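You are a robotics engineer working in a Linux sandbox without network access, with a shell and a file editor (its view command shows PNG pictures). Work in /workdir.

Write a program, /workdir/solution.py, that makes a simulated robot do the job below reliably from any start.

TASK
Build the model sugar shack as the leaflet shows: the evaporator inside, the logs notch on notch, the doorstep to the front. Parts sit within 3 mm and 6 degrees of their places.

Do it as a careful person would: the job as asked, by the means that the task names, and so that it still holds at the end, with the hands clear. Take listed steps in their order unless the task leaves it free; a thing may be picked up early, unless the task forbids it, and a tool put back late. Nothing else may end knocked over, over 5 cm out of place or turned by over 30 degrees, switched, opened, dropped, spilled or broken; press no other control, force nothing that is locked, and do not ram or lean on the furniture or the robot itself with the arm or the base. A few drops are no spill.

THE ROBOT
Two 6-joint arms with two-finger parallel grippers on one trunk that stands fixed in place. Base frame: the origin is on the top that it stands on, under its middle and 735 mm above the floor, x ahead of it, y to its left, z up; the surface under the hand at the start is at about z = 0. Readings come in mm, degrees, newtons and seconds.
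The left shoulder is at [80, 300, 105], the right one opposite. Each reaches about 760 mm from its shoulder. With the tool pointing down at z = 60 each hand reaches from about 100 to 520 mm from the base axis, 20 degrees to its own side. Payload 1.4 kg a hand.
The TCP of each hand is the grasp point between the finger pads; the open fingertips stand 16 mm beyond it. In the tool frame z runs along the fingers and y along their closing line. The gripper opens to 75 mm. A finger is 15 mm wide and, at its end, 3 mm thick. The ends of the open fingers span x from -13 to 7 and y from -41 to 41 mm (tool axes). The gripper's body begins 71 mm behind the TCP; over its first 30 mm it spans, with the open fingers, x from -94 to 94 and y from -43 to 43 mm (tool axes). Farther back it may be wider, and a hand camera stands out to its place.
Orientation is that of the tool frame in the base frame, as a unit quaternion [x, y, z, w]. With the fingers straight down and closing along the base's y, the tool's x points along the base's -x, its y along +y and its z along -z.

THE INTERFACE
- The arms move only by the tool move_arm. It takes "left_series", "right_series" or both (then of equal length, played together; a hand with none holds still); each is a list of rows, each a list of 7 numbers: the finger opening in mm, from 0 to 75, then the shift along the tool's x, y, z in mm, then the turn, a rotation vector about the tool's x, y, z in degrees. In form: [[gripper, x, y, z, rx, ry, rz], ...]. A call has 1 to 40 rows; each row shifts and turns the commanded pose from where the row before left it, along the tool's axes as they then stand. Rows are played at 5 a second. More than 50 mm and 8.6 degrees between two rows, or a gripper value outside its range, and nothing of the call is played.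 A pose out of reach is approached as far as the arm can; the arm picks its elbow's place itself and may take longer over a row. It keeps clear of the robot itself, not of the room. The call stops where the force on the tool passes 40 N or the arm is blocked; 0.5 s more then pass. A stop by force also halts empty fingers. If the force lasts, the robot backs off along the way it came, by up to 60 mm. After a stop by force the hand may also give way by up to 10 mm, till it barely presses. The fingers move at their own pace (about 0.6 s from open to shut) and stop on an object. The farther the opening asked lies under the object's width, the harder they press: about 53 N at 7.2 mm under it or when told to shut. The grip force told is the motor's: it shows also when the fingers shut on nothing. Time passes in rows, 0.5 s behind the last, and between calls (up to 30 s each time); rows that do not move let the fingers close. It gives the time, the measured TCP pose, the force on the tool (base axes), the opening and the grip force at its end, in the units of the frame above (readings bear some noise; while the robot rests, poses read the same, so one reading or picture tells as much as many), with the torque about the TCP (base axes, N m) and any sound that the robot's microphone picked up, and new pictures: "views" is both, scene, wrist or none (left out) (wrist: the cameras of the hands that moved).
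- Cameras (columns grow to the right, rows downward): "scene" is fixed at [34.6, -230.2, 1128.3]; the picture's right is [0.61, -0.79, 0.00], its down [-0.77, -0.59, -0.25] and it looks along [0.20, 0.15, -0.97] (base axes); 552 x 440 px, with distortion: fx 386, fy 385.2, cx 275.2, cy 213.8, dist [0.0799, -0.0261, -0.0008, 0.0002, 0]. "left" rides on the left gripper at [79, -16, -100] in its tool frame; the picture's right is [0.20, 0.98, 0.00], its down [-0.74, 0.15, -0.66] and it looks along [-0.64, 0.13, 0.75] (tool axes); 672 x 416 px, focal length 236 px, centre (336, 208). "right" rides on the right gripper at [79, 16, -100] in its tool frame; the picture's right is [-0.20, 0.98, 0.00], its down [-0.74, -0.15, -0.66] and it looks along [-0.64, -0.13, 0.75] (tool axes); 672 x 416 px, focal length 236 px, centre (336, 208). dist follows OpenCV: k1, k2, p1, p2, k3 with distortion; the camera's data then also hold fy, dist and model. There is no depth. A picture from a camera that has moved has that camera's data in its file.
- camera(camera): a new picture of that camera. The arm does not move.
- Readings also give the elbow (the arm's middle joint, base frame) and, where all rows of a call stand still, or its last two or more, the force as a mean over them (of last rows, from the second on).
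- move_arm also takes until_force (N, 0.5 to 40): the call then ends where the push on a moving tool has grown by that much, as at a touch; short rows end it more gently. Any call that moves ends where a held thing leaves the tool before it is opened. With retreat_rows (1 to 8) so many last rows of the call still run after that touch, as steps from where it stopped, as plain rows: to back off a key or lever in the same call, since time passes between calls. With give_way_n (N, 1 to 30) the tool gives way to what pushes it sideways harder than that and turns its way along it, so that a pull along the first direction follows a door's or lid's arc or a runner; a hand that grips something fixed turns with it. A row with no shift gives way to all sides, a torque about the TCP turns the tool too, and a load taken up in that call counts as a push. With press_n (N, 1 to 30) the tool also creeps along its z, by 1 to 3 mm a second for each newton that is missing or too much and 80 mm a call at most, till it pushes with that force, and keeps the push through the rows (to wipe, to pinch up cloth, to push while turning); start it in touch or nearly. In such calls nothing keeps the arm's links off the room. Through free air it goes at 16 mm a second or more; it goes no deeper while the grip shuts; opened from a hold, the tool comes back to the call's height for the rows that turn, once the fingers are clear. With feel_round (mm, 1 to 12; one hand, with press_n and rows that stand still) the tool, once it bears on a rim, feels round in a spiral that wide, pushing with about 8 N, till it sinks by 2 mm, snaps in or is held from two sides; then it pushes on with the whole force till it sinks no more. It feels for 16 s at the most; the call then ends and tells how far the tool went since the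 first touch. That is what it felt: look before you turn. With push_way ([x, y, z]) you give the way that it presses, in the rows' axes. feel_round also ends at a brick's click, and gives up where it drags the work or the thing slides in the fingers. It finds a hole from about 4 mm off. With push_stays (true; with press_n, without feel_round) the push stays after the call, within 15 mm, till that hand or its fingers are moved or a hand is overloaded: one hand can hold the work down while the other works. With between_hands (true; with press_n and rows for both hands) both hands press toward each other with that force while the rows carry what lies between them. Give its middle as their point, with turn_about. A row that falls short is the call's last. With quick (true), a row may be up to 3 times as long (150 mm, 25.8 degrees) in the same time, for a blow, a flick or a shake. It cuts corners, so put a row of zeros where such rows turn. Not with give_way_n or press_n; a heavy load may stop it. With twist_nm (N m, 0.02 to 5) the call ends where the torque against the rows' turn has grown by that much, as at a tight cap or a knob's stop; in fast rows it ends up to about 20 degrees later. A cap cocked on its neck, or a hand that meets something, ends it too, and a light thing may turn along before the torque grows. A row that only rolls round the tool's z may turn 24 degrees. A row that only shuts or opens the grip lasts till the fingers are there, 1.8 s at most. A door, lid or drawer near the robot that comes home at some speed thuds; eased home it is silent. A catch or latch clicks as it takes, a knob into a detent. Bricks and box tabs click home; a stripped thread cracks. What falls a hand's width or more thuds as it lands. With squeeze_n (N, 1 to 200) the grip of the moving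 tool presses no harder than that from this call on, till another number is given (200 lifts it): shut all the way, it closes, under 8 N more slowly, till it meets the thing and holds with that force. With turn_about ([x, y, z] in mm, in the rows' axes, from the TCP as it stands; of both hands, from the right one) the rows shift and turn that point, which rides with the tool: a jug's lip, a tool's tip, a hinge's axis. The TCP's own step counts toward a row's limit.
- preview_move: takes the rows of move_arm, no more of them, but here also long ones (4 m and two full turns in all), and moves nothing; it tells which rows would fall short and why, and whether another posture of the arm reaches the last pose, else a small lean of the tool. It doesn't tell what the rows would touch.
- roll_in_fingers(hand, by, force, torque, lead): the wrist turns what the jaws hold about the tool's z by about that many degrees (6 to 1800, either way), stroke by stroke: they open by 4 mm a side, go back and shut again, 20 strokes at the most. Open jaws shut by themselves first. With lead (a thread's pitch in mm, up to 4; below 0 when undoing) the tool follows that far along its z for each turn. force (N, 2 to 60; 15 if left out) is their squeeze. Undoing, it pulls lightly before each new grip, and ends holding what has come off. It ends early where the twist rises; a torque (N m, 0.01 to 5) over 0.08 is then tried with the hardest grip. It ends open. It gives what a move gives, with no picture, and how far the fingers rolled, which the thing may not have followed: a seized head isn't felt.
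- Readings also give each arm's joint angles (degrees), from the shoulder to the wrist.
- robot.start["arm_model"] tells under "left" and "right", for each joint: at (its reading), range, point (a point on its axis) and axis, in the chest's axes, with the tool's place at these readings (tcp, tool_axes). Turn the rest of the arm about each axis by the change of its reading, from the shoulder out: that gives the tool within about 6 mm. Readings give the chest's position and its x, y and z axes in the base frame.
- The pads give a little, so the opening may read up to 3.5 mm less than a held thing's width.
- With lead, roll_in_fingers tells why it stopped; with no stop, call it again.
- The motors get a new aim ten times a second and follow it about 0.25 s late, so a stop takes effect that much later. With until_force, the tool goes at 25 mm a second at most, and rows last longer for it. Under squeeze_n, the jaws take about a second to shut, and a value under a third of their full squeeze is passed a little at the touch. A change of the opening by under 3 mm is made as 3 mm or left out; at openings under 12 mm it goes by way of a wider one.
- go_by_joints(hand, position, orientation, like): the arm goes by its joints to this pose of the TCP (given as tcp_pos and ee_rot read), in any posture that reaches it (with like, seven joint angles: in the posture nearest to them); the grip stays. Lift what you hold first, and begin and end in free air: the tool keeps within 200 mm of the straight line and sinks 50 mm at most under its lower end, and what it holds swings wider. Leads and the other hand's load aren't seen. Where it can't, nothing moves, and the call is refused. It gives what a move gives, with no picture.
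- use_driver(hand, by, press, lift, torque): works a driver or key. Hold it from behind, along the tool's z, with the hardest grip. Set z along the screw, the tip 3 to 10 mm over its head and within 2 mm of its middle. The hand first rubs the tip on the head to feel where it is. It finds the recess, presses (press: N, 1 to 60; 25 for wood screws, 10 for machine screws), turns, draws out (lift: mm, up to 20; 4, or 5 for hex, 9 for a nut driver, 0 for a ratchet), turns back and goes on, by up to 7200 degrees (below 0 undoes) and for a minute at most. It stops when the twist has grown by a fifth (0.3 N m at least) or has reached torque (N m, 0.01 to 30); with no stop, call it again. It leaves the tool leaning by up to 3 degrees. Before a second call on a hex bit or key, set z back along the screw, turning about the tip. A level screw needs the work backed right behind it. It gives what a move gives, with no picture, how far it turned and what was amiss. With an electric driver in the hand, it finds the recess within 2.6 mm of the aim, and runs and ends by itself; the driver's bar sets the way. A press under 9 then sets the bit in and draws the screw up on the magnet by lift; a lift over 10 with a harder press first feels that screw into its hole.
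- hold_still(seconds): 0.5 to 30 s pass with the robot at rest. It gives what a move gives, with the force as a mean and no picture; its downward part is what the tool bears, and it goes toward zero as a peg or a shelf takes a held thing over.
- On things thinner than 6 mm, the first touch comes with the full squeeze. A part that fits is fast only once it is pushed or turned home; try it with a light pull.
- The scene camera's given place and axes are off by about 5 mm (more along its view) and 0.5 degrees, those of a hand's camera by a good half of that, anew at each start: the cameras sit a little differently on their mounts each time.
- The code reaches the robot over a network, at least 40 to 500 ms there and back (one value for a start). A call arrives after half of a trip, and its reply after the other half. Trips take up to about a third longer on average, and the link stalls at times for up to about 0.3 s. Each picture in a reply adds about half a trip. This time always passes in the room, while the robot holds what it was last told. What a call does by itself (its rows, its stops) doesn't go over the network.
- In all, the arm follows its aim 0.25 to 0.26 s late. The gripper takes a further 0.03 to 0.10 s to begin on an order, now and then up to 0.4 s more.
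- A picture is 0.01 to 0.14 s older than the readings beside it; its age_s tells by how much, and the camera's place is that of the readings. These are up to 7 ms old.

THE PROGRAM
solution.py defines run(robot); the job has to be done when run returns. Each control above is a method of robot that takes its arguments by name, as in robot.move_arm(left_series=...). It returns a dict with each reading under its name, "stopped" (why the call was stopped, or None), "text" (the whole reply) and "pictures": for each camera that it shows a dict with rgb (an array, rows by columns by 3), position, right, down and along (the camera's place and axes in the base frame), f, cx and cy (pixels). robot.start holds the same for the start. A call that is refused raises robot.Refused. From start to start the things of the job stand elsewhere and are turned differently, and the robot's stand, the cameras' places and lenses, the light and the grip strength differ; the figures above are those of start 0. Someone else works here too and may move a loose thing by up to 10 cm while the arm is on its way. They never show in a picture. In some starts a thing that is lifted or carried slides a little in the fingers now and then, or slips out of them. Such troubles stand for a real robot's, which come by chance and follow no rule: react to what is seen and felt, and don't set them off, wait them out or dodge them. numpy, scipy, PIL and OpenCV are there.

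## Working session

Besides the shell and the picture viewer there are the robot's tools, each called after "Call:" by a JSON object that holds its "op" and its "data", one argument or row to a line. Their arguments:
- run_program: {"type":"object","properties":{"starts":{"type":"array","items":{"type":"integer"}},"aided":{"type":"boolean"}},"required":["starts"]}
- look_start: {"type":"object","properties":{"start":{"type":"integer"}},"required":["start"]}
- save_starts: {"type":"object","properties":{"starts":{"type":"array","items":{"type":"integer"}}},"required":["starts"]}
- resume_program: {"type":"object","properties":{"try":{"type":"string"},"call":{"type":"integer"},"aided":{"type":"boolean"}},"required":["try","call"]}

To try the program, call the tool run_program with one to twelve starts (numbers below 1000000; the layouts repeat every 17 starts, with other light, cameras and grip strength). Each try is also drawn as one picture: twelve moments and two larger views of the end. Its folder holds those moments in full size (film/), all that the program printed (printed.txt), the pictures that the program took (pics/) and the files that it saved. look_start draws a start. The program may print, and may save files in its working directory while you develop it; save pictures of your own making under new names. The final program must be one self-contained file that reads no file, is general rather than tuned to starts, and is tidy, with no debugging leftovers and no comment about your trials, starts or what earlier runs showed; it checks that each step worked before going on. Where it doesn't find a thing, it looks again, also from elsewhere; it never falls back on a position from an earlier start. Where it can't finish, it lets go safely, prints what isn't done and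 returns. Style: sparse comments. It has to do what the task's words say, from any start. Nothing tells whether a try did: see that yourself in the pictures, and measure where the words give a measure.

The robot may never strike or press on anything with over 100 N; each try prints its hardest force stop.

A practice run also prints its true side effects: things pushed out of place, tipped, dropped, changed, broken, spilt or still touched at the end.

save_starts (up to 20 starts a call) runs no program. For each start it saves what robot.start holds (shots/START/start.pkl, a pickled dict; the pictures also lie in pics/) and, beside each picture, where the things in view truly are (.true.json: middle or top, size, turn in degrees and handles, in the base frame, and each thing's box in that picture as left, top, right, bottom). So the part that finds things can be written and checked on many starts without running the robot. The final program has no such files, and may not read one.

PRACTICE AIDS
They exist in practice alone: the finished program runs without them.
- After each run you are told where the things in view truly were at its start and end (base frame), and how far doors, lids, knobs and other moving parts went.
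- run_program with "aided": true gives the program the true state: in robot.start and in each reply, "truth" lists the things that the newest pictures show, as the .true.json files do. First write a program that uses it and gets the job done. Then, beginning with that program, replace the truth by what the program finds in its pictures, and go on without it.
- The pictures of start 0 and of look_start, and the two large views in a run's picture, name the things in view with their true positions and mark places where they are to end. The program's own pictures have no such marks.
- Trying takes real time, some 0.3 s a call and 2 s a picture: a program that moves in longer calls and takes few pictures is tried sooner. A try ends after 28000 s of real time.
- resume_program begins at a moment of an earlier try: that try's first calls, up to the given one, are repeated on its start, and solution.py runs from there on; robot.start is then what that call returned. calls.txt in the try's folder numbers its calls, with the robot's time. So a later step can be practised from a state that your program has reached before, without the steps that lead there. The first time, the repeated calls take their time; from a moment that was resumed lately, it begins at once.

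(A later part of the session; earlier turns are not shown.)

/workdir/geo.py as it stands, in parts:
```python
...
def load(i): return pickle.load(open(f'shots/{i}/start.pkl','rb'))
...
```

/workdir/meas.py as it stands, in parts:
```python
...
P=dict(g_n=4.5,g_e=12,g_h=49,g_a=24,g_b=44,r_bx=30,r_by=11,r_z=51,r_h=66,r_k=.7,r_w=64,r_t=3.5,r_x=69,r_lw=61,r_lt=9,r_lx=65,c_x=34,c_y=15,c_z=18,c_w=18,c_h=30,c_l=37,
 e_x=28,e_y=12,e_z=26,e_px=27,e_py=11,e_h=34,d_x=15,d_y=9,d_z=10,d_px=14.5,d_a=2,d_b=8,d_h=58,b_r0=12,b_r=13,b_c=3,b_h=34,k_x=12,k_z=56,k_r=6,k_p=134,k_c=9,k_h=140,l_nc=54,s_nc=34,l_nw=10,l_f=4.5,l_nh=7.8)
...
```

```bash
cd /workdir && cat src/c_vision.py && cat meas.py && cat col0.py && cat t8.py && cat rl.py dev.py geo.py mont.py
```

```text
# ---------------------------------------------------------------- pictures

class View:
    """A picture with its optics. Poses handed to it are in the camera's frame."""

    def __init__(self, picture):
        self.rgb = np.asarray(picture['rgb'], np.float32)
        self.height, self.width = self.rgb.shape[:2]
        self.focal = np.array([picture['f'], picture.get('fy', picture['f'])], float)
        self.centre = np.array([picture['cx'], picture['cy']], float) - PIXEL_SHIFT
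        axes = np.array([picture['right'], picture['down'], picture['along']], float).T
        self.camera = pose(picture['position'], Rotation.from_matrix(axes).as_matrix())
        if picture.get('dist') is not None:
            K = np.array([[self.focal[0], 0, self.centre[0]], [0, self.focal[1], self.centre[1]], [0, 0, 1]])
            self.rgb = cv2.undistort(self.rgb, K, np.array(picture['dist'], float))
        self.belief = material_beliefs(self.rgb)

    def project(self, points):
        return points[..., :2] / np.maximum(points[..., 2:], 1) * self.focal + self.centre

    def rays(self, pixels):
        return np.c_[(pixels - self.centre) / self.focal, np.ones(len(pixels))]

    def inside(self, pixels, margin=0):
        return ((pixels >= margin) & (pixels <= np.array([self.width, self.height]) - 1 - margin)).all(-1)

    def cast(self, bodies, pixels):
        """Depth, body, material and normal seen at the pixels."""
        rays = self.rays(pixels)
        depth, body = np.full(len(rays), np.inf), np.full(len(rays), -1)
        material, normal = np.full(len(rays), -1), np.zeros((len(rays), 3))
        for i, (shape, T) in enumerate(bodies):
            corners = carry(T, shape.corners)
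            if corners[:, 2].max() < 5:
                continue
            outline = self.project(corners)
            near = np.flatnonzero(((pixels >= outline.min(0)) & (pixels <= outline.max(0))).all(1))
            if len(near):
                t, face = shape.cast(inv(T)[:3, 3], rays[near] @ T[:3, :3])
                closer = t < depth[near]
                near, face = near[closer], face[closer]
                depth[near], body[near] = t[closer], i
                material[near], normal[near] = shape.face_material[face], shape.planes[face, :3] @ T[:3, :3].T
        return depth, body, material, normal

    def edge_points(self, bodies, hiders, spacing):
        """Points on the bodies' visible edges, with their outward normals and the materials on both sides."""
        found = []
        for i, (shape, T) in enumerate(bodies):
            ends = carry(T, shape.corners)[shape.edges]
            facing = (shape.sides @ T[:3, :3].T * ends[:, :1]).sum(2) < 0
            use = (facing[:, 0] != facing[:, 1]) | (facing[:, 0] & shape.sharp)
            use = np.flatnonzero(use & (ends[:, :, 2].min(1) > 10))
            run = np.diff(self.project(ends[use]), axis=1)[:, 0]
            length = np.linalg.norm(run, axis=1) + 1e-9
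            count = np.where(length > 1.5, np.clip(np.round(length / spacing), 1, 150), 0).astype(int)
            k = np.repeat(np.arange(len(use)), count)
            share = (np.arange(len(k)) - (np.cumsum(count) - count)[k] + .5) / count[k]
            a, b = ends[use[k], 0], ends[use[k], 1]
            share = share * a[:, 2] / (share * a[:, 2] + (1 - share) * b[:, 2])
            found.append(np.c_[a + (b - a) * share[:, None], (run / length[:, None])[k, ::-1] * (1, -1),
                               np.minimum(length / np.maximum(count, 1) / spacing, 1)[k], shape.drawn[use[k]],
                               np.full(len(k), i), use[k], share])
        found = np.vstack(found)
        found = found[self.inside(self.project(found[:, :3]), 3)]
        points, normals, drawn = found[:, :3], found[:, 3:5], found[:, 6] > 0
        pixels = self.project(points)
        seen = self.cast(list(bodies) + list(hiders), np.vstack([pixels - .4 * normals, pixels + .4 * normals]))
        depth, body, material, normal = (np.stack(np.split(a, 2)) for a in seen)
        miss = np.abs(depth - points[:, 2])
        own = (body == found[:, 7]) & (miss < 1 + .02 * points[:, 2])
        flip = own[1] & (~own[0] | (miss[1] < miss[0]))
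        normals = np.where(flip[:, None], -normals, normals)
        inner, outer = np.where(flip, material[::-1], material)
        beyond = np.where(flip, depth[0], depth[1]) - points[:, 2]
        differs = (inner != outer) | ((normal[0] * normal[1]).sum(1) < .72) | (beyond > 2 + .02 * points[:, 2])
        keep = own.any(0) & (differs | drawn) & (beyond > -1 - .02 * points[:, 2])
        return dict(points=points[keep], pixels=pixels[keep], normals=normals[keep], weight=found[keep, 5],
                    inner=inner[keep], outer=outer[keep], origin=found[keep, 7:])

    def edge_scores(self, edges, reach):
        """How much each place along the edge points' normals looks like that edge, in half-pixel steps."""
        steps = np.arange(-reach - 4, reach + 4.1, .5)
        grid = edges['pixels'][:, None] + edges['normals'][:, None] * steps[:, None]
        along = edges['normals'][:, None, ::-1] * (1.2, -1.2)
        colour = sum(cv2.remap(self.rgb, np.float32(grid + k * along), None, cv2.INTER_LINEAR,
                               borderMode=cv2.BORDER_REPLICATE) for k in (-1, 0, 1)) / 3
        contrast = np.linalg.norm(colour[:, 10:-6] - colour[:, 6:-10], axis=2)
        strength = contrast / (contrast + 6 + .12 * colour[:, 8:-8].mean(2))
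        u = np.clip(np.rint(grid[..., 0]), 0, self.width - 1).astype(int)
        v = np.clip(np.rint(grid[..., 1]), 0, self.height - 1).astype(int)
        total = np.cumsum(self.belief[v, u, edges['inner'][:, None]], axis=1)
        drop = ((total[:, 7:-9] - total[:, 1:-15]) - (total[:, 14:-2] - total[:, 8:-8])) / 6
        distinct = ~ALIKE[edges['inner'], edges['outer']]
        agreement = np.where(distinct[:, None], np.clip(.15 + drop, .02, 1), .45)
        return strength * agreement * self.inside(grid[:, 8:-8], 1), contrast

    def fit(self, bodies, frame, prior, hiders=(), spacing=5, search=True, seed=0, widths=(2.5, 1.6, 1.1, .8)):
        """Move bodies, given relative to a frame, as one onto their edges in the picture.

        The prior is the covariance of the frame's error along its own axes."""
        rng = np.random.default_rng(seed)
        start, stiffness = frame, np.linalg.inv(prior)
        fit = None
        for width in (None,) * (2 * search) + widths:
            edges = self.edge_points([(shape, frame @ T) for shape, T in bodies], hiders, spacing)
            if len(edges['points']) < 8:
                return None
            p, n, weight = edges['points'], edges['normals'] * self.focal, edges['weight']
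            pull = np.c_[n, -(n * p[:, :2]).sum(1) / p[:, 2]] / p[:, 2:] @ frame[:3, :3]
            J = np.c_[pull, np.cross(carry(inv(frame), p), pull)]
            moved = pose_twist(inv(start) @ frame)
            if width is None:
                wander = np.sqrt(((J @ prior) * J).sum(1))
                reach = int(np.clip(2.5 * np.percentile(wander, 80), 4, 45 if frame is start else 8))
                scores, _ = self.edge_scores(edges, reach)
                frame = frame @ twist_pose(best_shift(scores * weight[:, None], J, moved, stiffness, reach, rng))
                continue
            reach = int(2.5 * width + 1.5)
            scores, contrast = self.edge_scores(edges, reach)
            steps = np.arange(-reach, reach + .1, .5)
            peak = (contrast[:, 1:-1] >= contrast[:, :-2]) & (contrast[:, 1:-1] >= contrast[:, 2:])
            k = 1 + (scores[:, 1:-1] * peak * np.exp(-.5 * (steps[1:-1] / (1.5 * width)) ** 2)).argmax(1)
            rows = np.arange(len(k))
            a, b, c = (contrast[rows, k + i] for i in (-1, 0, 1))
            offset = steps[k] + np.clip(.25 * (c - a) / np.maximum(2 * b - a - c, 1e-6), -.25, .25)
            quality = scores[rows, k] * peak[rows, k - 1]
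            shift = np.zeros(6)
            for _ in range(4):
                close = np.clip(1 - ((offset - J @ shift) / (2.5 * width)) ** 2, 0, 1) ** 2
                w = weight * quality * close / EDGE_NOISE ** 2
                information = (J.T * w) @ J
                shift = np.linalg.solve(information + stiffness, (J.T * w) @ offset - stiffness @ moved)
            frame = frame @ twist_pose(shift)
            matched = (np.abs(offset - J @ shift) < 1.2) & (quality > .08)
            fit = dict(frame=frame, information=information, edges=edges, offset=offset, w=w, matched=matched,
                       count=weight.sum(), match=weight @ matched / weight.sum(),
                       score=weight @ (quality * close) / weight.sum())
        return fit


def best_shift(scores, J, moved, stiffness, reach, rng):
    """Search the pose shift under which most edge points land on edges, narrowing a cloud of guesses."""
    mean = np.zeros(6)
    cloud = np.linalg.inv(stiffness + (J.T @ J) / len(J) / reach ** 2 * 2)
    pick = np.arange(0, len(J), 1 + len(J) // 160)
    scores, J = np.float32(scores[pick]), J[pick]
    for _ in range(7):
        blur = max(1, round(1.2 * np.sqrt(((J @ cloud) * J).sum(1).mean())))
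        smooth = cv2.blur(cv2.dilate(scores, np.ones((1, blur))), (blur | 1, 1))
        smooth[:, [0, -1]] = smooth.mean(1, keepdims=True)
        guesses = mean + rng.standard_normal((700, 6)) @ np.linalg.cholesky(cloud).T
        k = np.clip(np.rint(2 * (guesses @ J.T + reach)), 0, scores.shape[1] - 1).astype(int)
        total = guesses + moved
        merit = smooth[np.arange(len(J)), k].mean(1) - .003 * ((total @ stiffness) * total).sum(1)
        best = guesses[np.argsort(-merit)[:35]]
        mean, cloud = best.mean(0), np.cov(best.T) + .12 * cloud
    return mean
from t8 import *
np.set_printoptions(precision=2,suppress=True,linewidth=200)
def gable(P):
    S=[(prism([(-55,P['g_n']),(55,P['g_n']),(55,P['g_e']),(0,P['g_h']),(-55,P['g_e'])],9),'grey'),(box(9,P['g_a'],(0,P['g_n'])),'grey')]
    for s in(-1,1): S.append((box(9,tuple(sorted((s*P['g_b'],s*55))),(0,P['g_n'])),'grey'))
    return S
def roof(P):
    S=[(box(P['r_bx'],P['r_by'],(P['r_z']-12,P['r_h'])),'red')];k=P['r_k'];c=1/np.hypot(1,k)
    for s in(-1,1):
        def sl(w,t0,t1): return [(0,P['r_z']-t0/c),(0,P['r_z']-t1/c),(s*(w-t0*k*c),P['r_z']-k*w-t0*c),(s*(w-t1*k*c),P['r_z']-k*w-t1*c)]
        S.append((prism(sl(P['r_w'],0,P['r_t']),P['r_x']),'red'))
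        for e in(-1,1): S.append((prism(sl(P['r_lw'],P['r_t'],P['r_lt']),(e*P['r_lx'],e*P['r_x'])),'red'))
    return S
def cupola(P): return [(box(P['c_x'],P['c_y'],(0,P['c_z'])),'white'),(prism([(-P['c_w'],P['c_z']),(P['c_w'],P['c_z']),(0,P['c_h'])],P['c_l']),'red')]
def evap(P): return [(box(P['e_x'],P['e_y'],(0,P['e_z'])),'dark'),(box(P['e_px'],P['e_py'],(P['e_z'],P['e_h'])),'steel')]
def door(P): return [(box(P['d_x'],P['d_y'],(0,P['d_z'])),'grey'),(box(P['d_px'],(P['d_a'],P['d_b']),(P['d_z'],P['d_h'])),'blue')]
def barrel(P): return [(np.vstack([ring(P['b_r0'],0,24),ring(P['b_r'],P['b_c'],24),ring(P['b_r'],P['b_h']-P['b_c'],24),ring(P['b_r0'],P['b_h'],24)]),'yellow')]
def chim(P): return [(box(P['k_x'],P['k_x'],(0,P['k_z'])),'grey'),(np.vstack([ring(P['k_r'],P['k_z'],16),ring(P['k_r'],P['k_p'],16)]),'steel'),(np.vstack([ring(P['k_c'],P['k_p'],16),[[0,0,P['k_h']]]]),'steel')]
def longlog(P): return logsolids(75,P['l_nc'],P['l_nw'],'long',P['l_f'],nh=P['l_nh'])
def shortlog(P): return logsolids(55,P['s_nc'],P['l_nw'],'short',P['l_f'],nh=P['l_nh'])
def base(P): return base_geo({**PB,'sy':34.2,'dy0':-65.3,'dy1':-45.3})
P=dict(g_n=4.5,g_e=12,g_h=49,g_a=24,g_b=44,r_bx=30,r_by=11,r_z=51,r_h=66,r_k=.7,r_w=64,r_t=3.5,r_x=69,r_lw=61,r_lt=9,r_lx=65,c_x=34,c_y=15,c_z=18,c_w=18,c_h=30,c_l=37,
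 e_x=28,e_y=12,e_z=26,e_px=27,e_py=11,e_h=34,d_x=15,d_y=9,d_z=10,d_px=14.5,d_a=2,d_b=8,d_h=58,b_r0=12,b_r=13,b_c=3,b_h=34,k_x=12,k_z=56,k_r=6,k_p=134,k_c=9,k_h=140,l_nc=54,s_nc=34,l_nw=10,l_f=4.5,l_nh=7.8)
L=runlog('006');st=L[0][2];ps=pics(L)
things=[];sig={'*':4,'r_k':.05,'r_lx':0,'g_h':.4,'r_h':.4,'r_x':.4,'r_w':.4,'c_l':.4,'c_w':.4,'c_h':.4,'e_h':.7}
G={'model base':base,'short log':shortlog,'long log':longlog,'gable':gable,'red roof':roof}
def add(g,x,y,a,s,sa):
    i=len(things);things.append(g);P.update({f'x{i}':x,f'y{i}':y,f'a{i}':a});sig.update({f'x{i}':s,f'y{i}':s,f'a{i}':sa})
for t in st['truth']: add(G[t['name']],*t['centre'][:2],t['yaw'],.3,.3)
add(evap,244,-250,14,.3,.3);add(cupola,498,-322,125,.3,.3);add(door,288,-158,15,10,20);add(barrel,391,-278,0,10,0);add(chim,370,-430,0,10,30)
def tpose(P,i): return pose([P[f'x{i}'],P[f'y{i}'],9 if things[i] in(longlog,shortlog) else 0])@turn(Z,P[f'a{i}'])
def scene(P,ids=None):
    out=[]
    for i,g in enumerate(things):
        if ids is not None and i not in ids: continue
        T=tpose(P,i);q=g(P);S,O=q if isinstance(q,tuple) else (q,[])
        out.append(([(carry(T,p),m) for p,m in S],[carry(T,o) for o in O]))
    return out
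def handshape(g): return Shape([(p,'dark') for p in body(g).solids]+[(p+d,'dark') for p,m in fing_geo(PF,g)[0] for d in ([0,.7,.7],[0,-.7,.7])])
HS=handshape(75)
M={c:mount(st,c) for c in('left','right')};K={c:Kin(st['arm_model'][c],np.array(st['chest position'])) for c in M}
def feat(c,o):
    k=K[c];q=np.array(o[c+'_joint angles'])[[0,1,3,4,5,6]];p,R,Pj,A=k.fk(q,True);J=np.vstack([np.cross(A,p-Pj).T/57.3,A.T])
    return np.c_[J*1.5,J*torques(k,q)*[.1,.1,.1,.7,.7,1],np.vstack([np.c_[3*np.eye(3),.5*np.cross(np.eye(3),p-k.pt[0]).T/57.3],np.c_[np.zeros((3,3)),.5*np.eye(3)]])]
def campose(c,o,x):
    e=feat(c,o)@x;t=toolpose(o,c);return pose(t[:3,3]+e[:3],Rotation.from_rotvec(e[3:]/57.3).as_matrix()@t[:3,:3])@M[c]
use=[i for i,(o,c,p) in enumerate(ps) if c!='scene' and c+'_tcp_pos' in o and i not in range(27,41)]
if __name__=='__main__':
    S=[(mkshape(g),np.eye(4)) for g in scene(P,range(18))]
    x={c:np.zeros(18) for c in M};V={i:View(ps[i][2]) for i in use}
    for rnd,(mm,dg) in enumerate(((7,2.5),(3,1),(2,.6))):
        rows={c:[] for c in M};Fs={}
        for i in use:
            o,c,p=ps[i];F=inv(campose(c,o,x[c]));A=adjoint(inv(F))
            f=V[i].fit(S,F,A@spread(mm,dg)@A.T,[(HS,inv(M[c]))],spacing=4)
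            if f is None: continue
            true=inv(f['frame'])@inv(M[c]);t=toolpose(o,c)
            e=np.r_[true[:3,3]-t[:3,3],Rotation.from_matrix(true[:3,:3]@t[:3,:3].T).as_rotvec()*57.3]
            if rnd==2: print(i,c[0],round(f['match'],2),round(f['count']),e-feat(c,o)@x[c])
            if f['match']>.5 and f['count']>60: rows[c].append((feat(c,o),e))
        W=np.array([1,1,1,3,3,3.])
        for c in M:
            w=np.ones(len(rows[c]))
            for _ in range(6):
                Am=np.vstack([a*W[:,None]*k for (a,e),k in zip(rows[c],w)]);b=np.concatenate([e*W*k for (a,e),k in zip(rows[c],w)])
                x[c]=np.linalg.solve(Am.T@Am+np.eye(18),Am.T@b);r=np.array([np.linalg.norm((e-a@x[c])*W) for a,e in rows[c]]);w=1/np.sqrt(1+(r/3)**2)
            print(c,len(r),np.median(r),x[c])
    pickle.dump(x,open('x006.pkl','wb'))
    S=[(mkshape(g),np.eye(4)) for g in scene(P)]
    mont([draw(V[i],[],1,bodies=[(s,inv(campose(ps[i][1],ps[i][0],x[ps[i][1]]))) for s,_ in S],hid=[(HS,inv(M[ps[i][1]]))])[::-1,::-1].copy() for i in (1,5,10,11,16,21)],2,'view/f.png',1.4)
MATERIALS=['table','short','long','green','red','blue','yellow','grey','dark','white','steel']
COL=np.array([[.27,.52,.045,.10],[.52,.58,.09,.16],[.52,.22,.13,.10],[-.28,.42,.1,.13],[1.0,.1,.25,.1],[-.35,-.45,.2,.2],[.30,1.25,.08,.25],[.09,.18,.05,.08],[.08,.11,.07,.08],[.1,.15,.04,.07],[.1,.15,.1,.2]])
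LUM=np.array([[4.6,.5],[4.2,.5],[3.8,.5],[4.4,.5],[3.7,.5],[3.9,.5],[4.6,.4],[4.4,.35],[3.5,.35],[5,.3],[4.5,1]])
ALIKE=np.eye(12,dtype=bool)
for i in (7,8,9,10):
    for j in (7,8,9,10): ALIKE[i,j]=True
ALIKE[10,:]=True
PIXEL_SHIFT=.5;EDGE_NOISE=1.
def material_beliefs(rgb):
    l=np.log(cv2.GaussianBlur(rgb,(0,0),.7)+6);a=l[...,0]-l[...,1];b=l[...,1]-l[...,2]
    p=np.stack([np.exp(-.5*(((a-c[0])/c[2])**2+((b-c[1])/c[3])**2+((l[...,1]-m[0])/m[1])**2))/c[2]/c[3]/m[1] for c,m in zip(COL,LUM)],-1)
    return np.float32(p/(p.sum(-1,keepdims=True)+.3))
from fing import *
from kin import Kin
from scipy.optimize import least_squares
PF.update(xn=6.4,zt=15.1,xt=-5.2,t0=2.9,z1=-11.35,x1=-30.1,t1=7.6,x2=-61.9,t2=23.7,u=-.16,u2=3.15)
FS=mkshape(fing_geo(PF)[0]);FS.sharp[:]=False
def mount(o,c):
    v=View(o['pictures'][c]);F=inv(v.camera)@toolpose(o,c);A=adjoint(inv(F))
    f=v.fit([(FS,np.eye(4))],F,A@spread((1.7,1.7,3),.3)@A.T,[(body(),F)],spacing=3);return inv(f['frame'])
def torques(k,q):
    p,R,Pj,A=k.fk(q,True)
    ms=[(.9,(Pj[1]+Pj[2])/2,1),(.4,Pj[2],1),(.7,(Pj[2]+Pj[3])/2,2),(.4,Pj[3],2),(.4,Pj[4],3),(.4,Pj[5],4),(.7,p-100*R[:,2],5)]
    return np.array([sum(m*np.cross(c-Pj[i],[0,0,-9.81])@A[i] for m,c,l in ms if l>=i)/1000 for i in range(6)])
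if __name__=='__main__':
  P,D,T=pickle.load(open('base004.pkl','rb'));L=runlog('004');st=L[0][2]
  np.set_printoptions(precision=2,suppress=True,linewidth=200)
  print(st['arm_model']['left'])
  for side in ('left','right'):
    k=Kin(st['arm_model'][side],np.array(st['chest position']));M=mount(st,side)
    rows=[]
    for c,o,F,C,info in D:
        if c!=side: continue
        q=np.array(o[side+'_joint angles'])[[0,1,3,4,5,6]];tool=toolpose(o,side)
        p,R,Pj,A=k.fk(q,True);true=T@inv(F)@inv(M)
        e=np.r_[true[:3,3]-tool[:3,3],Rotation.from_matrix(true[:3,:3]@tool[:3,:3].T).as_rotvec()*57.3]
        J=np.vstack([np.cross(A,p-Pj).T/57.3,A.T]);tq=torques(k,q)
        rows.append((q,e,J,tq,tool))
        print(side[0],q.round(0),'tq',tq.round(1),'dq',np.linalg.solve(J,e).round(1))
    W=np.array([1,1,1,4,4,4.])
    for name,feat in (('off',lambda q,J,tq,t:J),('off+sag',lambda q,J,tq,t:np.c_[J,J*tq]),('off+sag+gain',lambda q,J,tq,t:np.c_[J,J*tq,J*(q-k.at)/60]),
       ('off+sag+base',lambda q,J,tq,t:np.c_[J,J*tq,np.vstack([np.c_[np.eye(3),np.cross(np.eye(3),t[:3,3]-k.pt[0]).T/57.3],np.c_[np.zeros((3,3)),np.eye(3)]])])):
        Am=np.vstack([feat(q,J,tq,t)*W[:,None] for q,e,J,tq,t in rows]);b=np.concatenate([e*W for q,e,J,tq,t in rows])
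        x=np.linalg.solve(Am.T@Am+np.eye(Am.shape[1])*.15,Am.T@b);r=(b-Am@x).reshape(-1,6)/W
        print(name,x,'\n   res',r.std(0))
import pickle,glob,cv2,numpy as np,os
def runlog(d):
    if not os.path.exists(d): d=glob.glob(f'/workdir/runs/{d}*')[0]
    f=open(d+'/log.pkl','rb');out=[]
    while True:
        try: out.append(pickle.load(f))
        except EOFError: break
    files={}
    for x in sorted(glob.glob(d+'/pics/*.png')):
        im=cv2.imread(x)[:,:,::-1].copy(); files[int(im.sum())]=(x,im)
    for n,kw,o in out:
        for c,p in (o.get('pictures') or {}).items():
            if p['sum'] in files: p['file'],p['rgb']=files[p['sum']]
    return out
def pics(L,cam=None):
    return [(o,c,p) for n,kw,o in L for c,p in (o.get('pictures') or {}).items() if (cam is None or c==cam) and 'rgb' in p]
import os, sys, time, pickle, glob
import numpy as np
from scipy.spatial.transform import Rotation as Rot
from kin import *

class Log:
    def __init__(s,robot):
        s.r=robot; s.start=robot.start; s.Refused=robot.Refused; s.f=open('log.pkl','wb'); s.put('start',{},robot.start)
    def put(s,name,kw,o):
        d=dict(o)
        if 'pictures' in d and d['pictures']:
            d['pictures']={c:{**{k:v for k,v in p.items() if k!='rgb'},'sum':int(p['rgb'].sum())} for c,p in d['pictures'].items()}
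        pickle.dump((name,kw,d),s.f); s.f.flush()
    def __getattr__(s,n):
        def f(**kw):
            o=getattr(s.r,n)(**kw); s.put(n,kw,o); return o
        return f

class Arm:
    def __init__(s,robot,side):
        s.r=robot;s.side=side;s.last=robot.start
        s.k=Kin(robot.start['arm_model'][side],np.array(robot.start['chest position']))
        s.p,s.R=s.read();s.g=75;s.q=s.k.at.copy()
    def read(s):
        return np.array(s.last[s.side+'_tcp_pos']),Rot.from_quat(s.last[s.side+'_ee_rot']).as_matrix()
    def ok(s,p,R):
        q,e=s.k.ik(np.array(p,float),R)
        return q if e<.1 and (q>=s.k.rng[:,0]+2).all() and (q<=s.k.rng[:,1]-2).all() and q[2]>30 else None
    def go(s,p,R,views='none',step=30,hold=1,joint=False,quiet=False,**kw):
        p=np.array(p,float)
        q=s.ok(p,R)
        if q is None:
            print('unreachable',s.side,p,s.k.ik(p,R)); return None
        rv=Rot.from_matrix(s.R.T@R).as_rotvec()
        n=int(max(1,np.ceil(np.linalg.norm(p-s.p)/step),np.ceil(np.degrees(np.linalg.norm(rv))/7)))
        way=[(s.p+(p-s.p)*i/n,s.R@Rot.from_rotvec(rv*i/n).as_matrix()) for i in range(1,n+1)]
        if joint or any(s.ok(*w) is None for w in way[:-1]):
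            n=int(n*1.4)+1
            way=[s.k.fk(s.q+(q-s.q)*i/n) for i in range(1,n)]+[(p,R)]
        rows=[]
        for a,A in way:
            rows.append([s.g,*(s.R.T@(a-s.p)),*np.degrees(Rot.from_matrix(s.R.T@A).as_rotvec())]);s.p,s.R=a,A
        rows+=[[s.g,0,0,0,0,0,0]]*hold
        s.q=q
        s.last=s.r.move_arm(**{s.side+'_series':[[float(x) for x in r] for r in rows]},views=views,**kw)
        a,A=s.read()
        if not quiet: print(s.side[0],s.last['time_s'],p.round(1),'err',(a-p).round(1),np.degrees(Rot.from_matrix(A@R.T).as_rotvec()).round(1),'F',s.last[s.side+'_force'],s.last['stopped'],'dq',(np.array(s.last[s.side+'_joint angles'])[[0,1,3,4,5,6]]-q).round(1))
        return s.last
    def look(s,at,dist,az,el,off=15,roll=0,views='wrist'):
        "camera at dist from the point; az: heading of view; el: view angle from the vertical; off: angle from tool z"
        d=np.array([np.sin(np.radians(el))*np.cos(np.radians(az)),np.sin(np.radians(el))*np.sin(np.radians(az)),-np.cos(np.radians(el))])
        R=down(az,el-off)@Rot.from_euler('z',roll,degrees=True).as_matrix()
        p=np.array(at)-dist*d-R@np.array([79,-16 if s.side=='left' else 16,-100])
        return p,R

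def hand_pts(side,g=75):
    P=[]
    for sg in (-1,1):
        for z in np.linspace(16,-71,9):
            t=(16-z)/87
            for x in (-8-15*t,7+15*t):
                for y in (g/2,g/2+3+30*t): P.append([x,sg*y,z])
    for x in (-30,0,30):
        for y in np.linspace(-70,70,7):
            for z in (-71,-100): P.append([x,y,z])
    for z in (-130,-160,-190,-220):
        for a in range(8): P.append([40*np.cos(a*np.pi/4),40*np.sin(a*np.pi/4),z])
    c=np.array([79,-16 if side=='left' else 16,-100])
    for d in np.array(np.meshgrid([-1,1],[-1,1],[-1,1])).reshape(3,-1).T: P.append(c+15*d)
    return np.array(P,float)
def clear(A,p,R,obs):
    W=hand_pts(A.side,A.g)@R.T+p
    m=W[:,2].min()
    for x,y,r,h in obs:
        d=np.maximum(np.hypot(W[:,0]-x,W[:,1]-y)-r,W[:,2]-h); m=min(m,d.min())
    return m
def high(A,p,R,z=235):
    az=np.degrees(np.arctan2(p[1]-A.k.pt[0][1],p[0]-60));r=np.clip(np.hypot(p[1]-A.k.pt[0][1],p[0]-60),280,480)
    return np.array([60+r*np.cos(np.radians(az)),A.k.pt[0][1]+r*np.sin(np.radians(az)),z]),down(az,45)
def path_clear(A,a,b,obs):
    rv=Rot.from_matrix(a[1].T@b[1]).as_rotvec()
    W=[(a[0]+(b[0]-a[0])*t,a[1]@Rot.from_rotvec(rv*t).as_matrix()) for t in np.linspace(0,1,12)]
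    if any(A.ok(*w) is None for w in W): return -1
    return min(clear(A,*w,obs) for w in W)
import numpy as np, json, pickle, cv2
from scipy.spatial.transform import Rotation as Rot
def load(i): return pickle.load(open(f'shots/{i}/start.pkl','rb'))
def ray(p,u,v):
    K=np.array([[p['f'],0,p['cx']],[0,p.get('fy',p['f']),p['cy']],[0,0,1]])
    n=cv2.undistortPoints(np.array([[[u,v]]],float),K,np.array(p.get('dist',[0,0,0,0,0]),float))[0,0]
    return n[0]*np.array(p['right'])+n[1]*np.array(p['down'])+np.array(p['along'])
def hit(p,u,v,z=0):
    d=ray(p,u,v);o=np.array(p['position']);return o+d*(z-o[2])/d[2]
import cv2,numpy as np,sys
def mont(files,cols,out,scale=1,labels=None):
    ims=[cv2.imread(f) if isinstance(f,str) else f for f in files]
    if scale!=1: ims=[cv2.resize(i,None,fx=scale,fy=scale,interpolation=cv2.INTER_CUBIC if scale>1 else cv2.INTER_AREA) for i in ims]
    h=max(i.shape[0] for i in ims);w=max(i.shape[1] for i in ims)
    rows=(len(ims)+cols-1)//cols
    M=np.zeros((h*rows,w*cols,3),np.uint8)
    for k,i in enumerate(ims):
        i=i.copy()
        if labels: cv2.putText(i,str(labels[k]),(3,14),0,0.5,(0,255,255),1)
        M[k//cols*h:k//cols*h+i.shape[0],k%cols*w:k%cols*w+i.shape[1]]=i
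    cv2.imwrite(out,M)
if __name__=='__main__':
    mont(sys.argv[4:],int(sys.argv[2]),sys.argv[1],float(sys.argv[3]),[f.split('/')[-1][:-4] for f in sys.argv[4:]])
def crop(f,x0,y0,x1,y1,s=4,flip=True,gain=1):
    im=cv2.imread(f)
    if flip: im=im[::-1,::-1]
    im=(255*(im/255.)**(1/gain)).astype(np.uint8)
    return cv2.resize(im[y0:y1,x0:x1],None,fx=s,fy=s,interpolation=cv2.INTER_CUBIC)
```

```bash
cd /workdir && cat cal.py fing.py ba.py t10.py t11.py solution.py; python3 -c "
import pickle
d=pickle.load(open('meas006.pkl','rb'));P=d[0] if isinstance(d,tuple) else d
print({k:round(float(v),2) for k,v in P.items()})"
```

```text
exec(open('/workdir/src/a_geom.py').read());exec(open('/workdir/col0.py').read());exec(open('/workdir/src/c_vision.py').read())
from rl import *
from mont import *
def logsolids(half,nc,nw,mat,floor=4.5,sill=False,nh=7.8):
    sec=ring(9/np.cos(np.pi/12),0,12)[:,:2]
    neck=[(s*y,t*z) for s in(-1,1) for t in (-1,1) for y,z in ((9,2.4),(nh,floor))]
    if sill:
        sec=[p for p in sec if p[1]>0]+[(9,0),(-9,0)];sec=[p for p in sec]
        neck=[p for p in neck if p[1]>0]+[(9,0),(-9,0)]
    S=[(prism(sec,nc-nw),mat)]
    for s in (-1,1): S+=[(prism(sec,(s*(nc+nw),s*half)),mat),(prism(neck,(s*(nc-nw),s*(nc+nw))),mat)]
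    return S
def base_geo(P):
    S=[(box(112,74,(0,P['h'])),'green')]
    for s in (-1,1): S+=[(p+[P['sx'],s*P['sy']+P['oy'],P['h']],m) for p,m in logsolids(P['sl'],P['nc'],P['nw'],'long',P['nf'],True)]
    h=P['h']
    O=[rim((P['ex0'],P['ex1']),(P['ey0'],P['ey1']),h),rim((P['dx0'],P['dx1']),(P['dy0'],P['dy1']),h),rim((P['cx0'],P['cx1']),(P['cy0'],P['cy1']),h),ring(P['br'],h,16,(P['bx'],P['by']))]
    return S,O
PB=dict(h=22,sx=4,sy=34,oy=0,sl=75,nc=54,nw=10,nf=4.3,ex0=-25,ex1=33,ey0=-13,ey1=13,dx0=-20,dx1=12,dy0=-65,dy1=-45,cx0=75,cx1=101,cy0=-13,cy1=13,br=14,bx=-88,by=0)
def truthpose(t): return pose([*t['centre'][:2],0 if 'log' not in t['name'] else 9])@turn(Z,t['yaw'])
def draw(v,fits,s=2,im=None,bodies=None,hid=()):
    if im is None: im=cv2.resize(v.rgb[:,:,::-1].astype(np.uint8),None,fx=s,fy=s,interpolation=cv2.INTER_CUBIC)
    def dot(p,c): cv2.circle(im,tuple(np.int32(((p+.5)*s-.5)*16)),int(8*s/2+2),c,-1,cv2.LINE_AA,4)
    for f in fits:
        if f is None: continue
        for p,m in zip(f['edges']['pixels'],f['matched']): dot(p,(255,255,0) if m else (255,0,255))
    if bodies:
        for p in v.edge_points(bodies,hid,3)['pixels']: dot(p,(255,255,255))
    return im
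def mkshape(g):
    return Shape(*g) if isinstance(g,tuple) else Shape(g)
def corners(g):
    S,O=g if isinstance(g,tuple) else (g,[])
    return np.vstack([p for p,m in S]+list(O))
def refine(geo,P,items,fixed=(),sched=(3,3,2,1.5,1,.8,.8),sig=3,verbose=True):
    "items: dicts v, F (frame), prior, hid, st (per picture settings)"
    keys=[k for k in P if k not in fixed];P=dict(P)
    for it,wd in enumerate(sched):
        H=np.eye(len(keys))/sig**2;g=np.zeros(len(keys));res=[]
        for I in items:
            G=(lambda Q:geo(Q,**I['st'])) if 'st' in I else geo
            S=mkshape(G(P));C=corners(G(P))
            dC=np.array([(corners(G({**P,k:P[k]+.01}))-C)/.01 for k in keys])
            v=I['v'];f=v.fit([(S,np.eye(4))],I['F'],I['prior'],I.get('hid',()),spacing=3,search=False,widths=(wd,wd))
            I['fit']=f
            if f is None: continue
            I['F']=F=f['frame'];e=f['edges'];p=e['points'];n=e['normals']*v.focal
            pull=np.c_[n,-(n*p[:,:2]).sum(1)/p[:,2]]/p[:,2:]@F[:3,:3]
            J=np.c_[pull,np.cross(carry(inv(F),p),pull)]
            ed=S.edges[e['origin'][:,1].astype(int)];t=e['origin'][:,2][None,:,None]
            K=((dC[:,ed[:,0]]*(1-t)+dC[:,ed[:,1]]*t)*pull).sum(2).T
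            w=f['w'];A=(J.T*w)@J+np.linalg.inv(I['prior']);Bm=(J.T*w)@K
            H+=(K.T*w)@K-Bm.T@np.linalg.solve(A,Bm);g+=(K.T*w)@f['offset']-Bm.T@np.linalg.solve(A,(J.T*w)@f['offset'])
            res.append((f['match'],np.sqrt(w@f['offset']**2/w.sum())))
        d=np.linalg.solve(H,g)
        for k,x in zip(keys,d): P[k]+=x
        if verbose: print(wd,np.mean(res,0).round(3),np.abs(d).max().round(2))
    sd=np.sqrt(np.diag(np.linalg.inv(H)))
    print(', '.join('%s=%.2f(%.2f)'%(k,P[k],s) for k,s in zip(keys,sd)))
    return P
def first(v,S,T,mm=8,deg=3,extra=None,hid=()):
    F=inv(v.camera)@T;A=adjoint(inv(F));pr=A@spread(mm,deg)@A.T
    if extra is not None: pr=pr+extra
    f=v.fit([(S,np.eye(4))],F,pr,hid,spacing=3)
    return dict(v=v,F=f['frame'] if f else F,prior=pr,fit=f,hid=hid)
from ba import *
PF=dict(xn=7,zt=16,xt=-5,t0=1.8,z1=-11,x1=-20,t1=7,z2=-50,x2=-48,t2=23,u=0.,u2=2,m0=-1.5,m1=0,m2=0,m3=0,m4=0,m5=0)
def fing_geo(P,g=75,M=None):
    S=[]
    for s in (-1,1):
        def sec(z,xf,t): return [(x,s*(g/2+y),z) for x in (P['xn'],xf) for y in (P['u']+P['u2']*(16-z)/66,t)]
        a=sec(P['zt'],P['xt'],P['t0']);b=sec(P['z1'],P['x1'],P['t1']);c=sec(P['z2'],P['x2'],P['t2'])
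        S+=[(np.array(a+b),'dark'),(np.array(b+c),'dark')]
    if M is not None:
        F=np.array(M);T=inv(F)@inv(twist_pose(np.array([P['m%d'%i] for i in range(6)])*[1,1,1,.01745,.01745,.01745]))@F
        S=[(carry(T,p),m) for p,m in S]
    return [S]
from functools import lru_cache
@lru_cache
def body(g=75,z=-44):
    S=[(box((-60,12),(-52,52),(-100,-63)),'dark')]
    for s in (-1,1): S.append((box((-62,8),tuple(sorted((s*(g/2-1),s*(g/2+28)))),(-70,z)),'dark'))
    return Shape(S)
def toolpose(o,c): return pose(o[c+'_tcp_pos'],Rotation.from_quat(o[c+'_ee_rot']).as_matrix())
if __name__=='__main__':
    import geo
    np.set_printoptions(precision=2,suppress=True,linewidth=200)
    items=[]
    S0=mkshape(fing_geo(PF)[0]);S0.sharp[:]=False
    for i in range(17):
        o=geo.load(i)
        for c in ('left','right'):
            v=View(o['pictures'][c]);F=inv(v.camera)@toolpose(o,c);A=adjoint(inv(F))
            pr=A@spread(2.5,.3)@A.T
            f=v.fit([(S0,np.eye(4))],F,pr,[],spacing=3)
            items.append(dict(v=v,F=f['frame'],F0=F,prior=pr,hid=lambda F:[(body(),F)],st=dict(g=75),c=c))
    L=runlog('006');ps=pics(L)
    F=inv(View(ps[41][2]).camera)@toolpose(ps[41][0],'left')
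    for i in (28,30,32,38,32,38,40,41,42,49):
        o,c,p=ps[i];v=View(p);g={32:20.3,34:0,36:0,38:20}.get(i,75)
        items.append(dict(v=v,F=F,F0=F,prior=spread(.05,.01),hid=[(body(g),F)],st=dict(g=g,M=F.tolist())))
    P=ba(fing_geo,PF,dict(zt=.5,z2=0,xn=.5,m3=.3,m4=.3,m5=.3,x1=6,x2=8),items+[dict(I) for I in items[34:]*3],nosharp=True,sched=(4,4,3,3,3,2,2,1.5,1,.8))
    D=np.array([pose_twist(I['F0']@inv(I['F']))*[1,1,1,57.3,57.3,57.3] for I in items[:34]])
    for k in (0,1): print(D[k::2].mean(0),D[k::2].std(0))
    print([I['fit']['matched'].mean().round(2) for I in items[34:]])
    mont([draw(I['v'],[I['fit']],3)[420:950,500:1500] for I in (items[35],items[36],items[37],items[39])],2,'view/f.png')
from cal import *
def jac(v,e,F):
    p=e['points'];n=e['normals']*v.focal
    pull=np.c_[n,-(n*p[:,:2]).sum(1)/p[:,2]]/p[:,2:]@F[:3,:3]
    return pull,np.c_[pull,np.cross(carry(inv(F),p),pull)]
def offsets(v,e,width):
    reach=int(2.5*width+1.5)
    scores,contrast=v.edge_scores(e,reach);steps=np.arange(-reach,reach+.1,.5)
    peak=(contrast[:,1:-1]>=contrast[:,:-2])&(contrast[:,1:-1]>=contrast[:,2:])
    k=1+(scores[:,1:-1]*peak*np.exp(-.5*(steps[1:-1]/(1.5*width))**2)).argmax(1);rows=np.arange(len(k))
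    a,b,c=(contrast[rows,k+i] for i in (-1,0,1))
    return steps[k]+np.clip(.25*(c-a)/np.maximum(2*b-a-c,1e-6),-.25,.25),scores[rows,k]*peak[rows,k-1]
def ba(geo,P,sig,items,sched=(3,3,2,1.5,1,.8,.8),P0=None,nosharp=False,verbose=True,spacing=3):
    "geo(P,**st)->list of solids specs (one per body) in the common frame; items: v,F,F0,prior,hid(callable of F or list)"
    keys=[k for k in P if sig.get(k,sig.get('*',3))>0];P=dict(P);P0=dict(P0 or P);s0=np.array([sig.get(k,sig.get('*',3)) for k in keys],float)
    for wd in sched:
        cache={};blocks=[]
        for I in items:
            st=I.get('st',{});key=str(st)
            if key not in cache:
                G=geo(P,**st);S=[mkshape(g) for g in G];C=np.vstack([corners(g) for g in G])
                if nosharp:
                    for s in S: s.sharp[:]=False
                dC=np.array([(np.vstack([corners(g) for g in geo({**P,k:P[k]+.01},**st)])-C)/.01 for k in keys])
                off=np.cumsum([0]+[len(s.corners) for s in S]);E=np.vstack([s.edges+o for s,o in zip(S,off)]);eo=np.cumsum([0]+[len(s.edges) for s in S])
                cache[key]=S,dC,E,eo
            S,dC,E,eo=cache[key];v=I['v'];F=I['F'];hid=I['hid'](F) if callable(I['hid']) else I['hid']
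            e=v.edge_points([(s,F) for s in S],hid,spacing)
            if len(e['points'])<5: I['fit']=None;continue
            pull,J=jac(v,e,F);o,q=offsets(v,e,wd)
            ed=E[eo[e['origin'][:,0].astype(int)]+e['origin'][:,1].astype(int)];t=e['origin'][:,2][None,:,None]
            K=((dC[:,ed[:,0]]*(1-t)+dC[:,ed[:,1]]*t)*pull).sum(2).T
            blocks.append([I,e,J,K,o,q*e['weight'],pose_twist(inv(I['F0'])@F),np.zeros(6)])
        d=np.zeros(len(keys));mv=np.array([P[k]-P0[k] for k in keys])
        for _ in range(4):
            H=np.diag(1/s0**2);g=-mv/s0**2;tmp=[]
            for I,e,J,K,o,q,m,c in blocks:
                w=q*np.clip(1-((o-J@c-K@d)/(2.5*wd))**2,0,1)**2;St=np.linalg.inv(I['prior'])
                A=(J.T*w)@J+St;B=(J.T*w)@K;r=(J.T*w)@o-St@m
                H+=(K.T*w)@K-B.T@np.linalg.solve(A,B);g+=(K.T*w)@o-B.T@np.linalg.solve(A,r);tmp.append((A,B,r,w))
            d=np.linalg.solve(H,g)
            for b,(A,B,r,w) in zip(blocks,tmp): b[7]=np.linalg.solve(A,r-B@d)
        res=[]
        for (I,e,J,K,o,q,m,c),(A,B,r,w) in zip(blocks,tmp):
            I['F']=I['F']@twist_pose(c);rr=o-J@c-K@d
            I['fit']=dict(edges=e,matched=(np.abs(rr)<1.2)&(q>.08*e['weight']),information=(J.T*w)@J)
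            res.append((I['fit']['matched'].mean(),np.sqrt(w@rr**2/(w.sum()+1e-9))))
        for k,x in zip(keys,d): P[k]+=x
        if verbose: print(wd,np.mean(res,0).round(3),np.abs(d).max().round(2))
    sd=np.sqrt(np.diag(np.linalg.inv(H)))
    print(', '.join('%s=%.2f(%.2f)'%(k,P[k],s) for k,s in zip(keys,sd)))
    return P
from chain0 import *
from rl import *
np.set_printoptions(precision=2,suppress=True,linewidth=220)
def series(run,c):
    L=runlog(run);st=L[0][2];k=Chain(st['arm_model'][c],np.array(st['chest position']));cmd=toolpose(st,c);out=[]
    for n,kw,o in L[1:]:
        qs=[]
        for r in kw.get(c+'_series',[]): cmd=cmd@twist_pose(np.r_[r[1:4],np.radians(r[4:])]);qs.append(k.inverse(cmd))
        out.append((np.array(qs),k.inverse(toolpose(o,c)),o))
    return out,k
if __name__=='__main__':
    import cv2
    ims=[]
    for run,c in (('007_start5','left'),('007_start5','right'),('007_start3','left')):
        S,k=series(run,c);C=np.array([s[0][-1] for s in S]);Q=np.array([s[1] for s in S]);m=C[2:].mean(0);row=[]
        for j in range(6):
            im=np.full((300,300,3),255,np.uint8);f=lambda a,b:(int(150+(a-m[j])*45),int(150-(b-m[j])*45))
            cv2.line(im,f(m[j]-4,m[j]-4),f(m[j]+4,m[j]+4),(200,200,200))
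            for i in range(2,38): cv2.line(im,f(C[i-1,j],Q[i-1,j]),f(C[i,j],Q[i,j]),(255,0,0));cv2.circle(im,f(C[i,j],Q[i,j]),2,(255,0,0),-1)
            for i in range(38,92): cv2.circle(im,f(C[i,j],Q[i,j]),2,(0,0,255) if Q[i,j]-Q[i-1,j]>.15 else (0,160,0) if Q[i,j]-Q[i-1,j]<-.15 else (150,150,150),-1)
            row.append(im)
        ims.append(np.hstack(row));print((C-Q)[92:])
    cv2.imwrite('view/f.png',np.vstack(ims))
from meas import *
x=pickle.load(open('x006.pkl','rb'));Pm,Fs=pickle.load(open('meas006.pkl','rb'));Fs=dict(Fs)
def cyl(r,a,b,n=12):
    a,b=np.array(a,float),np.array(b,float);d=(b-a)/np.linalg.norm(b-a);u=np.cross(d,[.3,.5,.8]);u/=np.linalg.norm(u);w=np.cross(d,u)
    return np.array([e+r*(np.cos(t)*u+np.sin(t)*w) for e in(a,b) for t in np.arange(n)*2*np.pi/n])
def hand(g):
    S=[];pr=[(16,-4,3),(-10,-17,7.5),(-32,-32,17),(-46,-48,24),(-62,-90,25)]
    for s in(-1,1):
        for a,b in zip(pr,pr[1:]): S.append((np.array([(xx,s*(g/2+y),z) for z,xf,t in(a,b) for xx in(7,xf) for y in(0,t)]),'dark'))
    S+=[(box((-90,2),47,(-82,-66)),'dark'),(cyl(30,(-44,0,-82),(-44,0,-150)),'dark'),(box((70,98),(-30,-2),(-122,-94)),'dark')]
    return Shape(S)
def zz(v,bodies,x0,y0,x1,y1,s):
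    im=(255*(v.rgb[:,:,::-1]/255.)**(1/1.8)).astype(np.uint8);im=cv2.resize(im,None,fx=s,fy=s,interpolation=cv2.INTER_CUBIC)
    for p in v.edge_points(bodies,[],2)['pixels']: cv2.circle(im,tuple(np.int32(((p+.5)*s-.5))),1,(0,255,255),-1)
    return im[::-1,::-1][y0*s:y1*s,x0*s:x1*s].copy()
ims=[]
for i,g in((27,75),(31,20),(39,75)):
    o,c,p=ps[i];v=View(p);F=inv(campose('right',o,x['right']))@campose('left',o,x['left'])@inv(M['left'])
    ims.append(zz(v,[(hand(g),F)],210,60,410,320,3))
def foot(y): return Shape([(box((22,98),(y-100,y+100),(0,4)),'dark'),(cyl(36,(60,y,0),(60,y,64)),'dark')])
pole=Shape([(cyl(55,(-10,0,0),(-10,0,30),16),'dark'),(cyl(15,(-10,0,30),(-10,0,300)),'dark')])
for i,b in((54,(470,80,670,340)),(55,(440,0,660,340)),(11,(0,0,200,260))):
    ims.append(zz(View(ps[i][2]),[(foot(-300),Fs[i]),(foot(300),Fs[i]),(pole,Fs[i])],*b,3))
mont(ims,3,'view/f.png')
import sys
sys.path.insert(0,'/workdir')
from dev import Log
from chain0 import *
def run(robot):
    robot=Log(robot);st=robot.start;S=('left','right')
    K={c:Chain(st['arm_model'][c],np.array(st['chest position'])) for c in S};cmd={c:toolpose(st,c) for c in S}
    rng=np.random.default_rng(int(abs(st['left_tcp_pos'][2])*10))
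    def go(qs):
        kw={}
        for c in S:
            rows=[]
            for q in qs[c]:
                T=K[c].forward(q);v=pose_twist(inv(cmd[c])@T);cmd[c]=T;rows.append([75.,*map(float,v[:3]),*map(float,np.degrees(v[3:]))])
            kw[c+'_series']=rows
        return robot.move_arm(**kw,views='none')
    Q={c:K[c].inverse(cmd[c]) for c in S}
    def line(goal,n,extra=()):
        qs={c:[Q[c]+(goal[c]-Q[c])*i/n for i in range(1,n+1)]+[goal[c]+e for e in extra] for c in S};Q.update(goal);return go(qs)
    line({c:Q[c]-[0,16,0,0,0,0] for c in S},5)
    mid={'left':np.array([-10,5,72,75,80,30.]),'right':np.array([25,-22,112,65,100,-50.])}
    line(mid,14)
    for i in range(36):
        tri=lambda t:(abs((t+.75)%1-.5)*4-1)
        line({c:mid[c]+2*tri(i/26+np.array([0,0,.5,.25,0,.5])) for c in S},1)
    for i in range(45):
        line({c:mid[c]+(Q[c]-mid[c])*.7+rng.normal(0,.8,6) for c in S},1 if i%3 else 4)
        if i%5==0: line(dict(Q),3)
    for i in range(24):
        amp=np.array([.7,1.3,1.3,1.2,.8,1.])
        ex=[[amp*a for a in (1,-.8,.6,-.45,.3,-.15,0)],[amp*a for a in (1,1,-.7,-.7,.45,.45,-.2,-.2,0)],[amp*a for a in (1.5,-1.2,.9,-.6,.3,0)]][i%3]
        line({c:mid[c]+rng.normal(0,1.5,6) for c in S},2,ex)
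{'g_n': 4.51, 'g_e': 10.52, 'g_h': 48.65, 'g_a': 24.08, 'g_b': 54.25, 'r_bx': 28.85, 'r_by': 10.84, 'r_z': 50.27, 'r_h': 65.8, 'r_k': 0.69, 'r_w': 64.09, 'r_t': 0.01, 'r_x': 68.88, 'r_lw': 59.45, 'r_lt': 8.99, 'r_lx': 65.0, 'c_x': 33.26, 'c_y': 16.05, 'c_z': 19.52, 'c_w': 17.98, 'c_h': 29.75, 'c_l': 37.23, 'e_x': 27.81, 'e_y': 11.35, 'e_z': 26.13, 'e_px': 26.97, 'e_py': 11.38, 'e_h': 33.57, 'd_x': 14.57, 'd_y': 8.79, 'd_z': 11.23, 'd_px': 14.76, 'd_a': 1.28, 'd_b': 8.89, 'd_h': 55.88, 'b_r0': 11.59, 'b_r': 12.9, 'b_c': 2.71, 'b_h': 40.06, 'k_x': 11.64, 'k_z': 57.93, 'k_r': 6.43, 'k_p': 131.99, 'k_c': 10.14, 'k_h': 139.26, 'l_nc': 54.24, 's_nc': 34.18, 'l_nw': 9.83, 'l_f': 4.4, 'l_nh': 7.62, 'x0': 164.89, 'y0': -37.3, 'a0': -87.68, 'x1': 260.73, 'y1': 343.34, 'a1': 4.48, 'x2': 467.95, 'y2': 361.22, 'a2': -5.62, 'x3': 211.48, 'y3': 227.84, 'a3': -81.47, 'x4': 277.06, 'y4': 173.77, 'a4': -78.4, 'x5': 312.8, 'y5': 384.62, 'a5': 3.04, 'x6': 455.15, 'y6': 414.31, 'a6': -10.09, 'x7': 357.28, 'y7': 249.27, 'a7': -79.84, 'x8': 412.25, 'y8': 247.97, 'a8': -90.0, 'x9': 274.27, 'y9': 445.72, 'a9': -23.17, 'x10': 461.59, 'y10': 466.42, 'a10': 1.2, 'x11': 469.55, 'y11': 243.89, 'a11': -88.44, 'x12': 516.17, 'y12': 236.84, 'a12': -91.39, 'x13': 654.48, 'y13': -373.47, 'a13': -121.78, 'x14': 131.34, 'y14': -308.07, 'a14': 177.11, 'x15': 395.32, 'y15': 39.42, 'a15': -78.96, 'x16': 243.69, 'y16': -250.55, 'a16': 14.11, 'x17': 497.79, 'y17': -321.71, 'a17': 124.97, 'x18': 295.41, 'y18': -161.51, 'a18': 32.78, 'x19': 393.55, 'y19': -278.87, 'a19': 0.0, 'x20': 374.44, 'y20': -429.62, 'a20': 63.06}
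```

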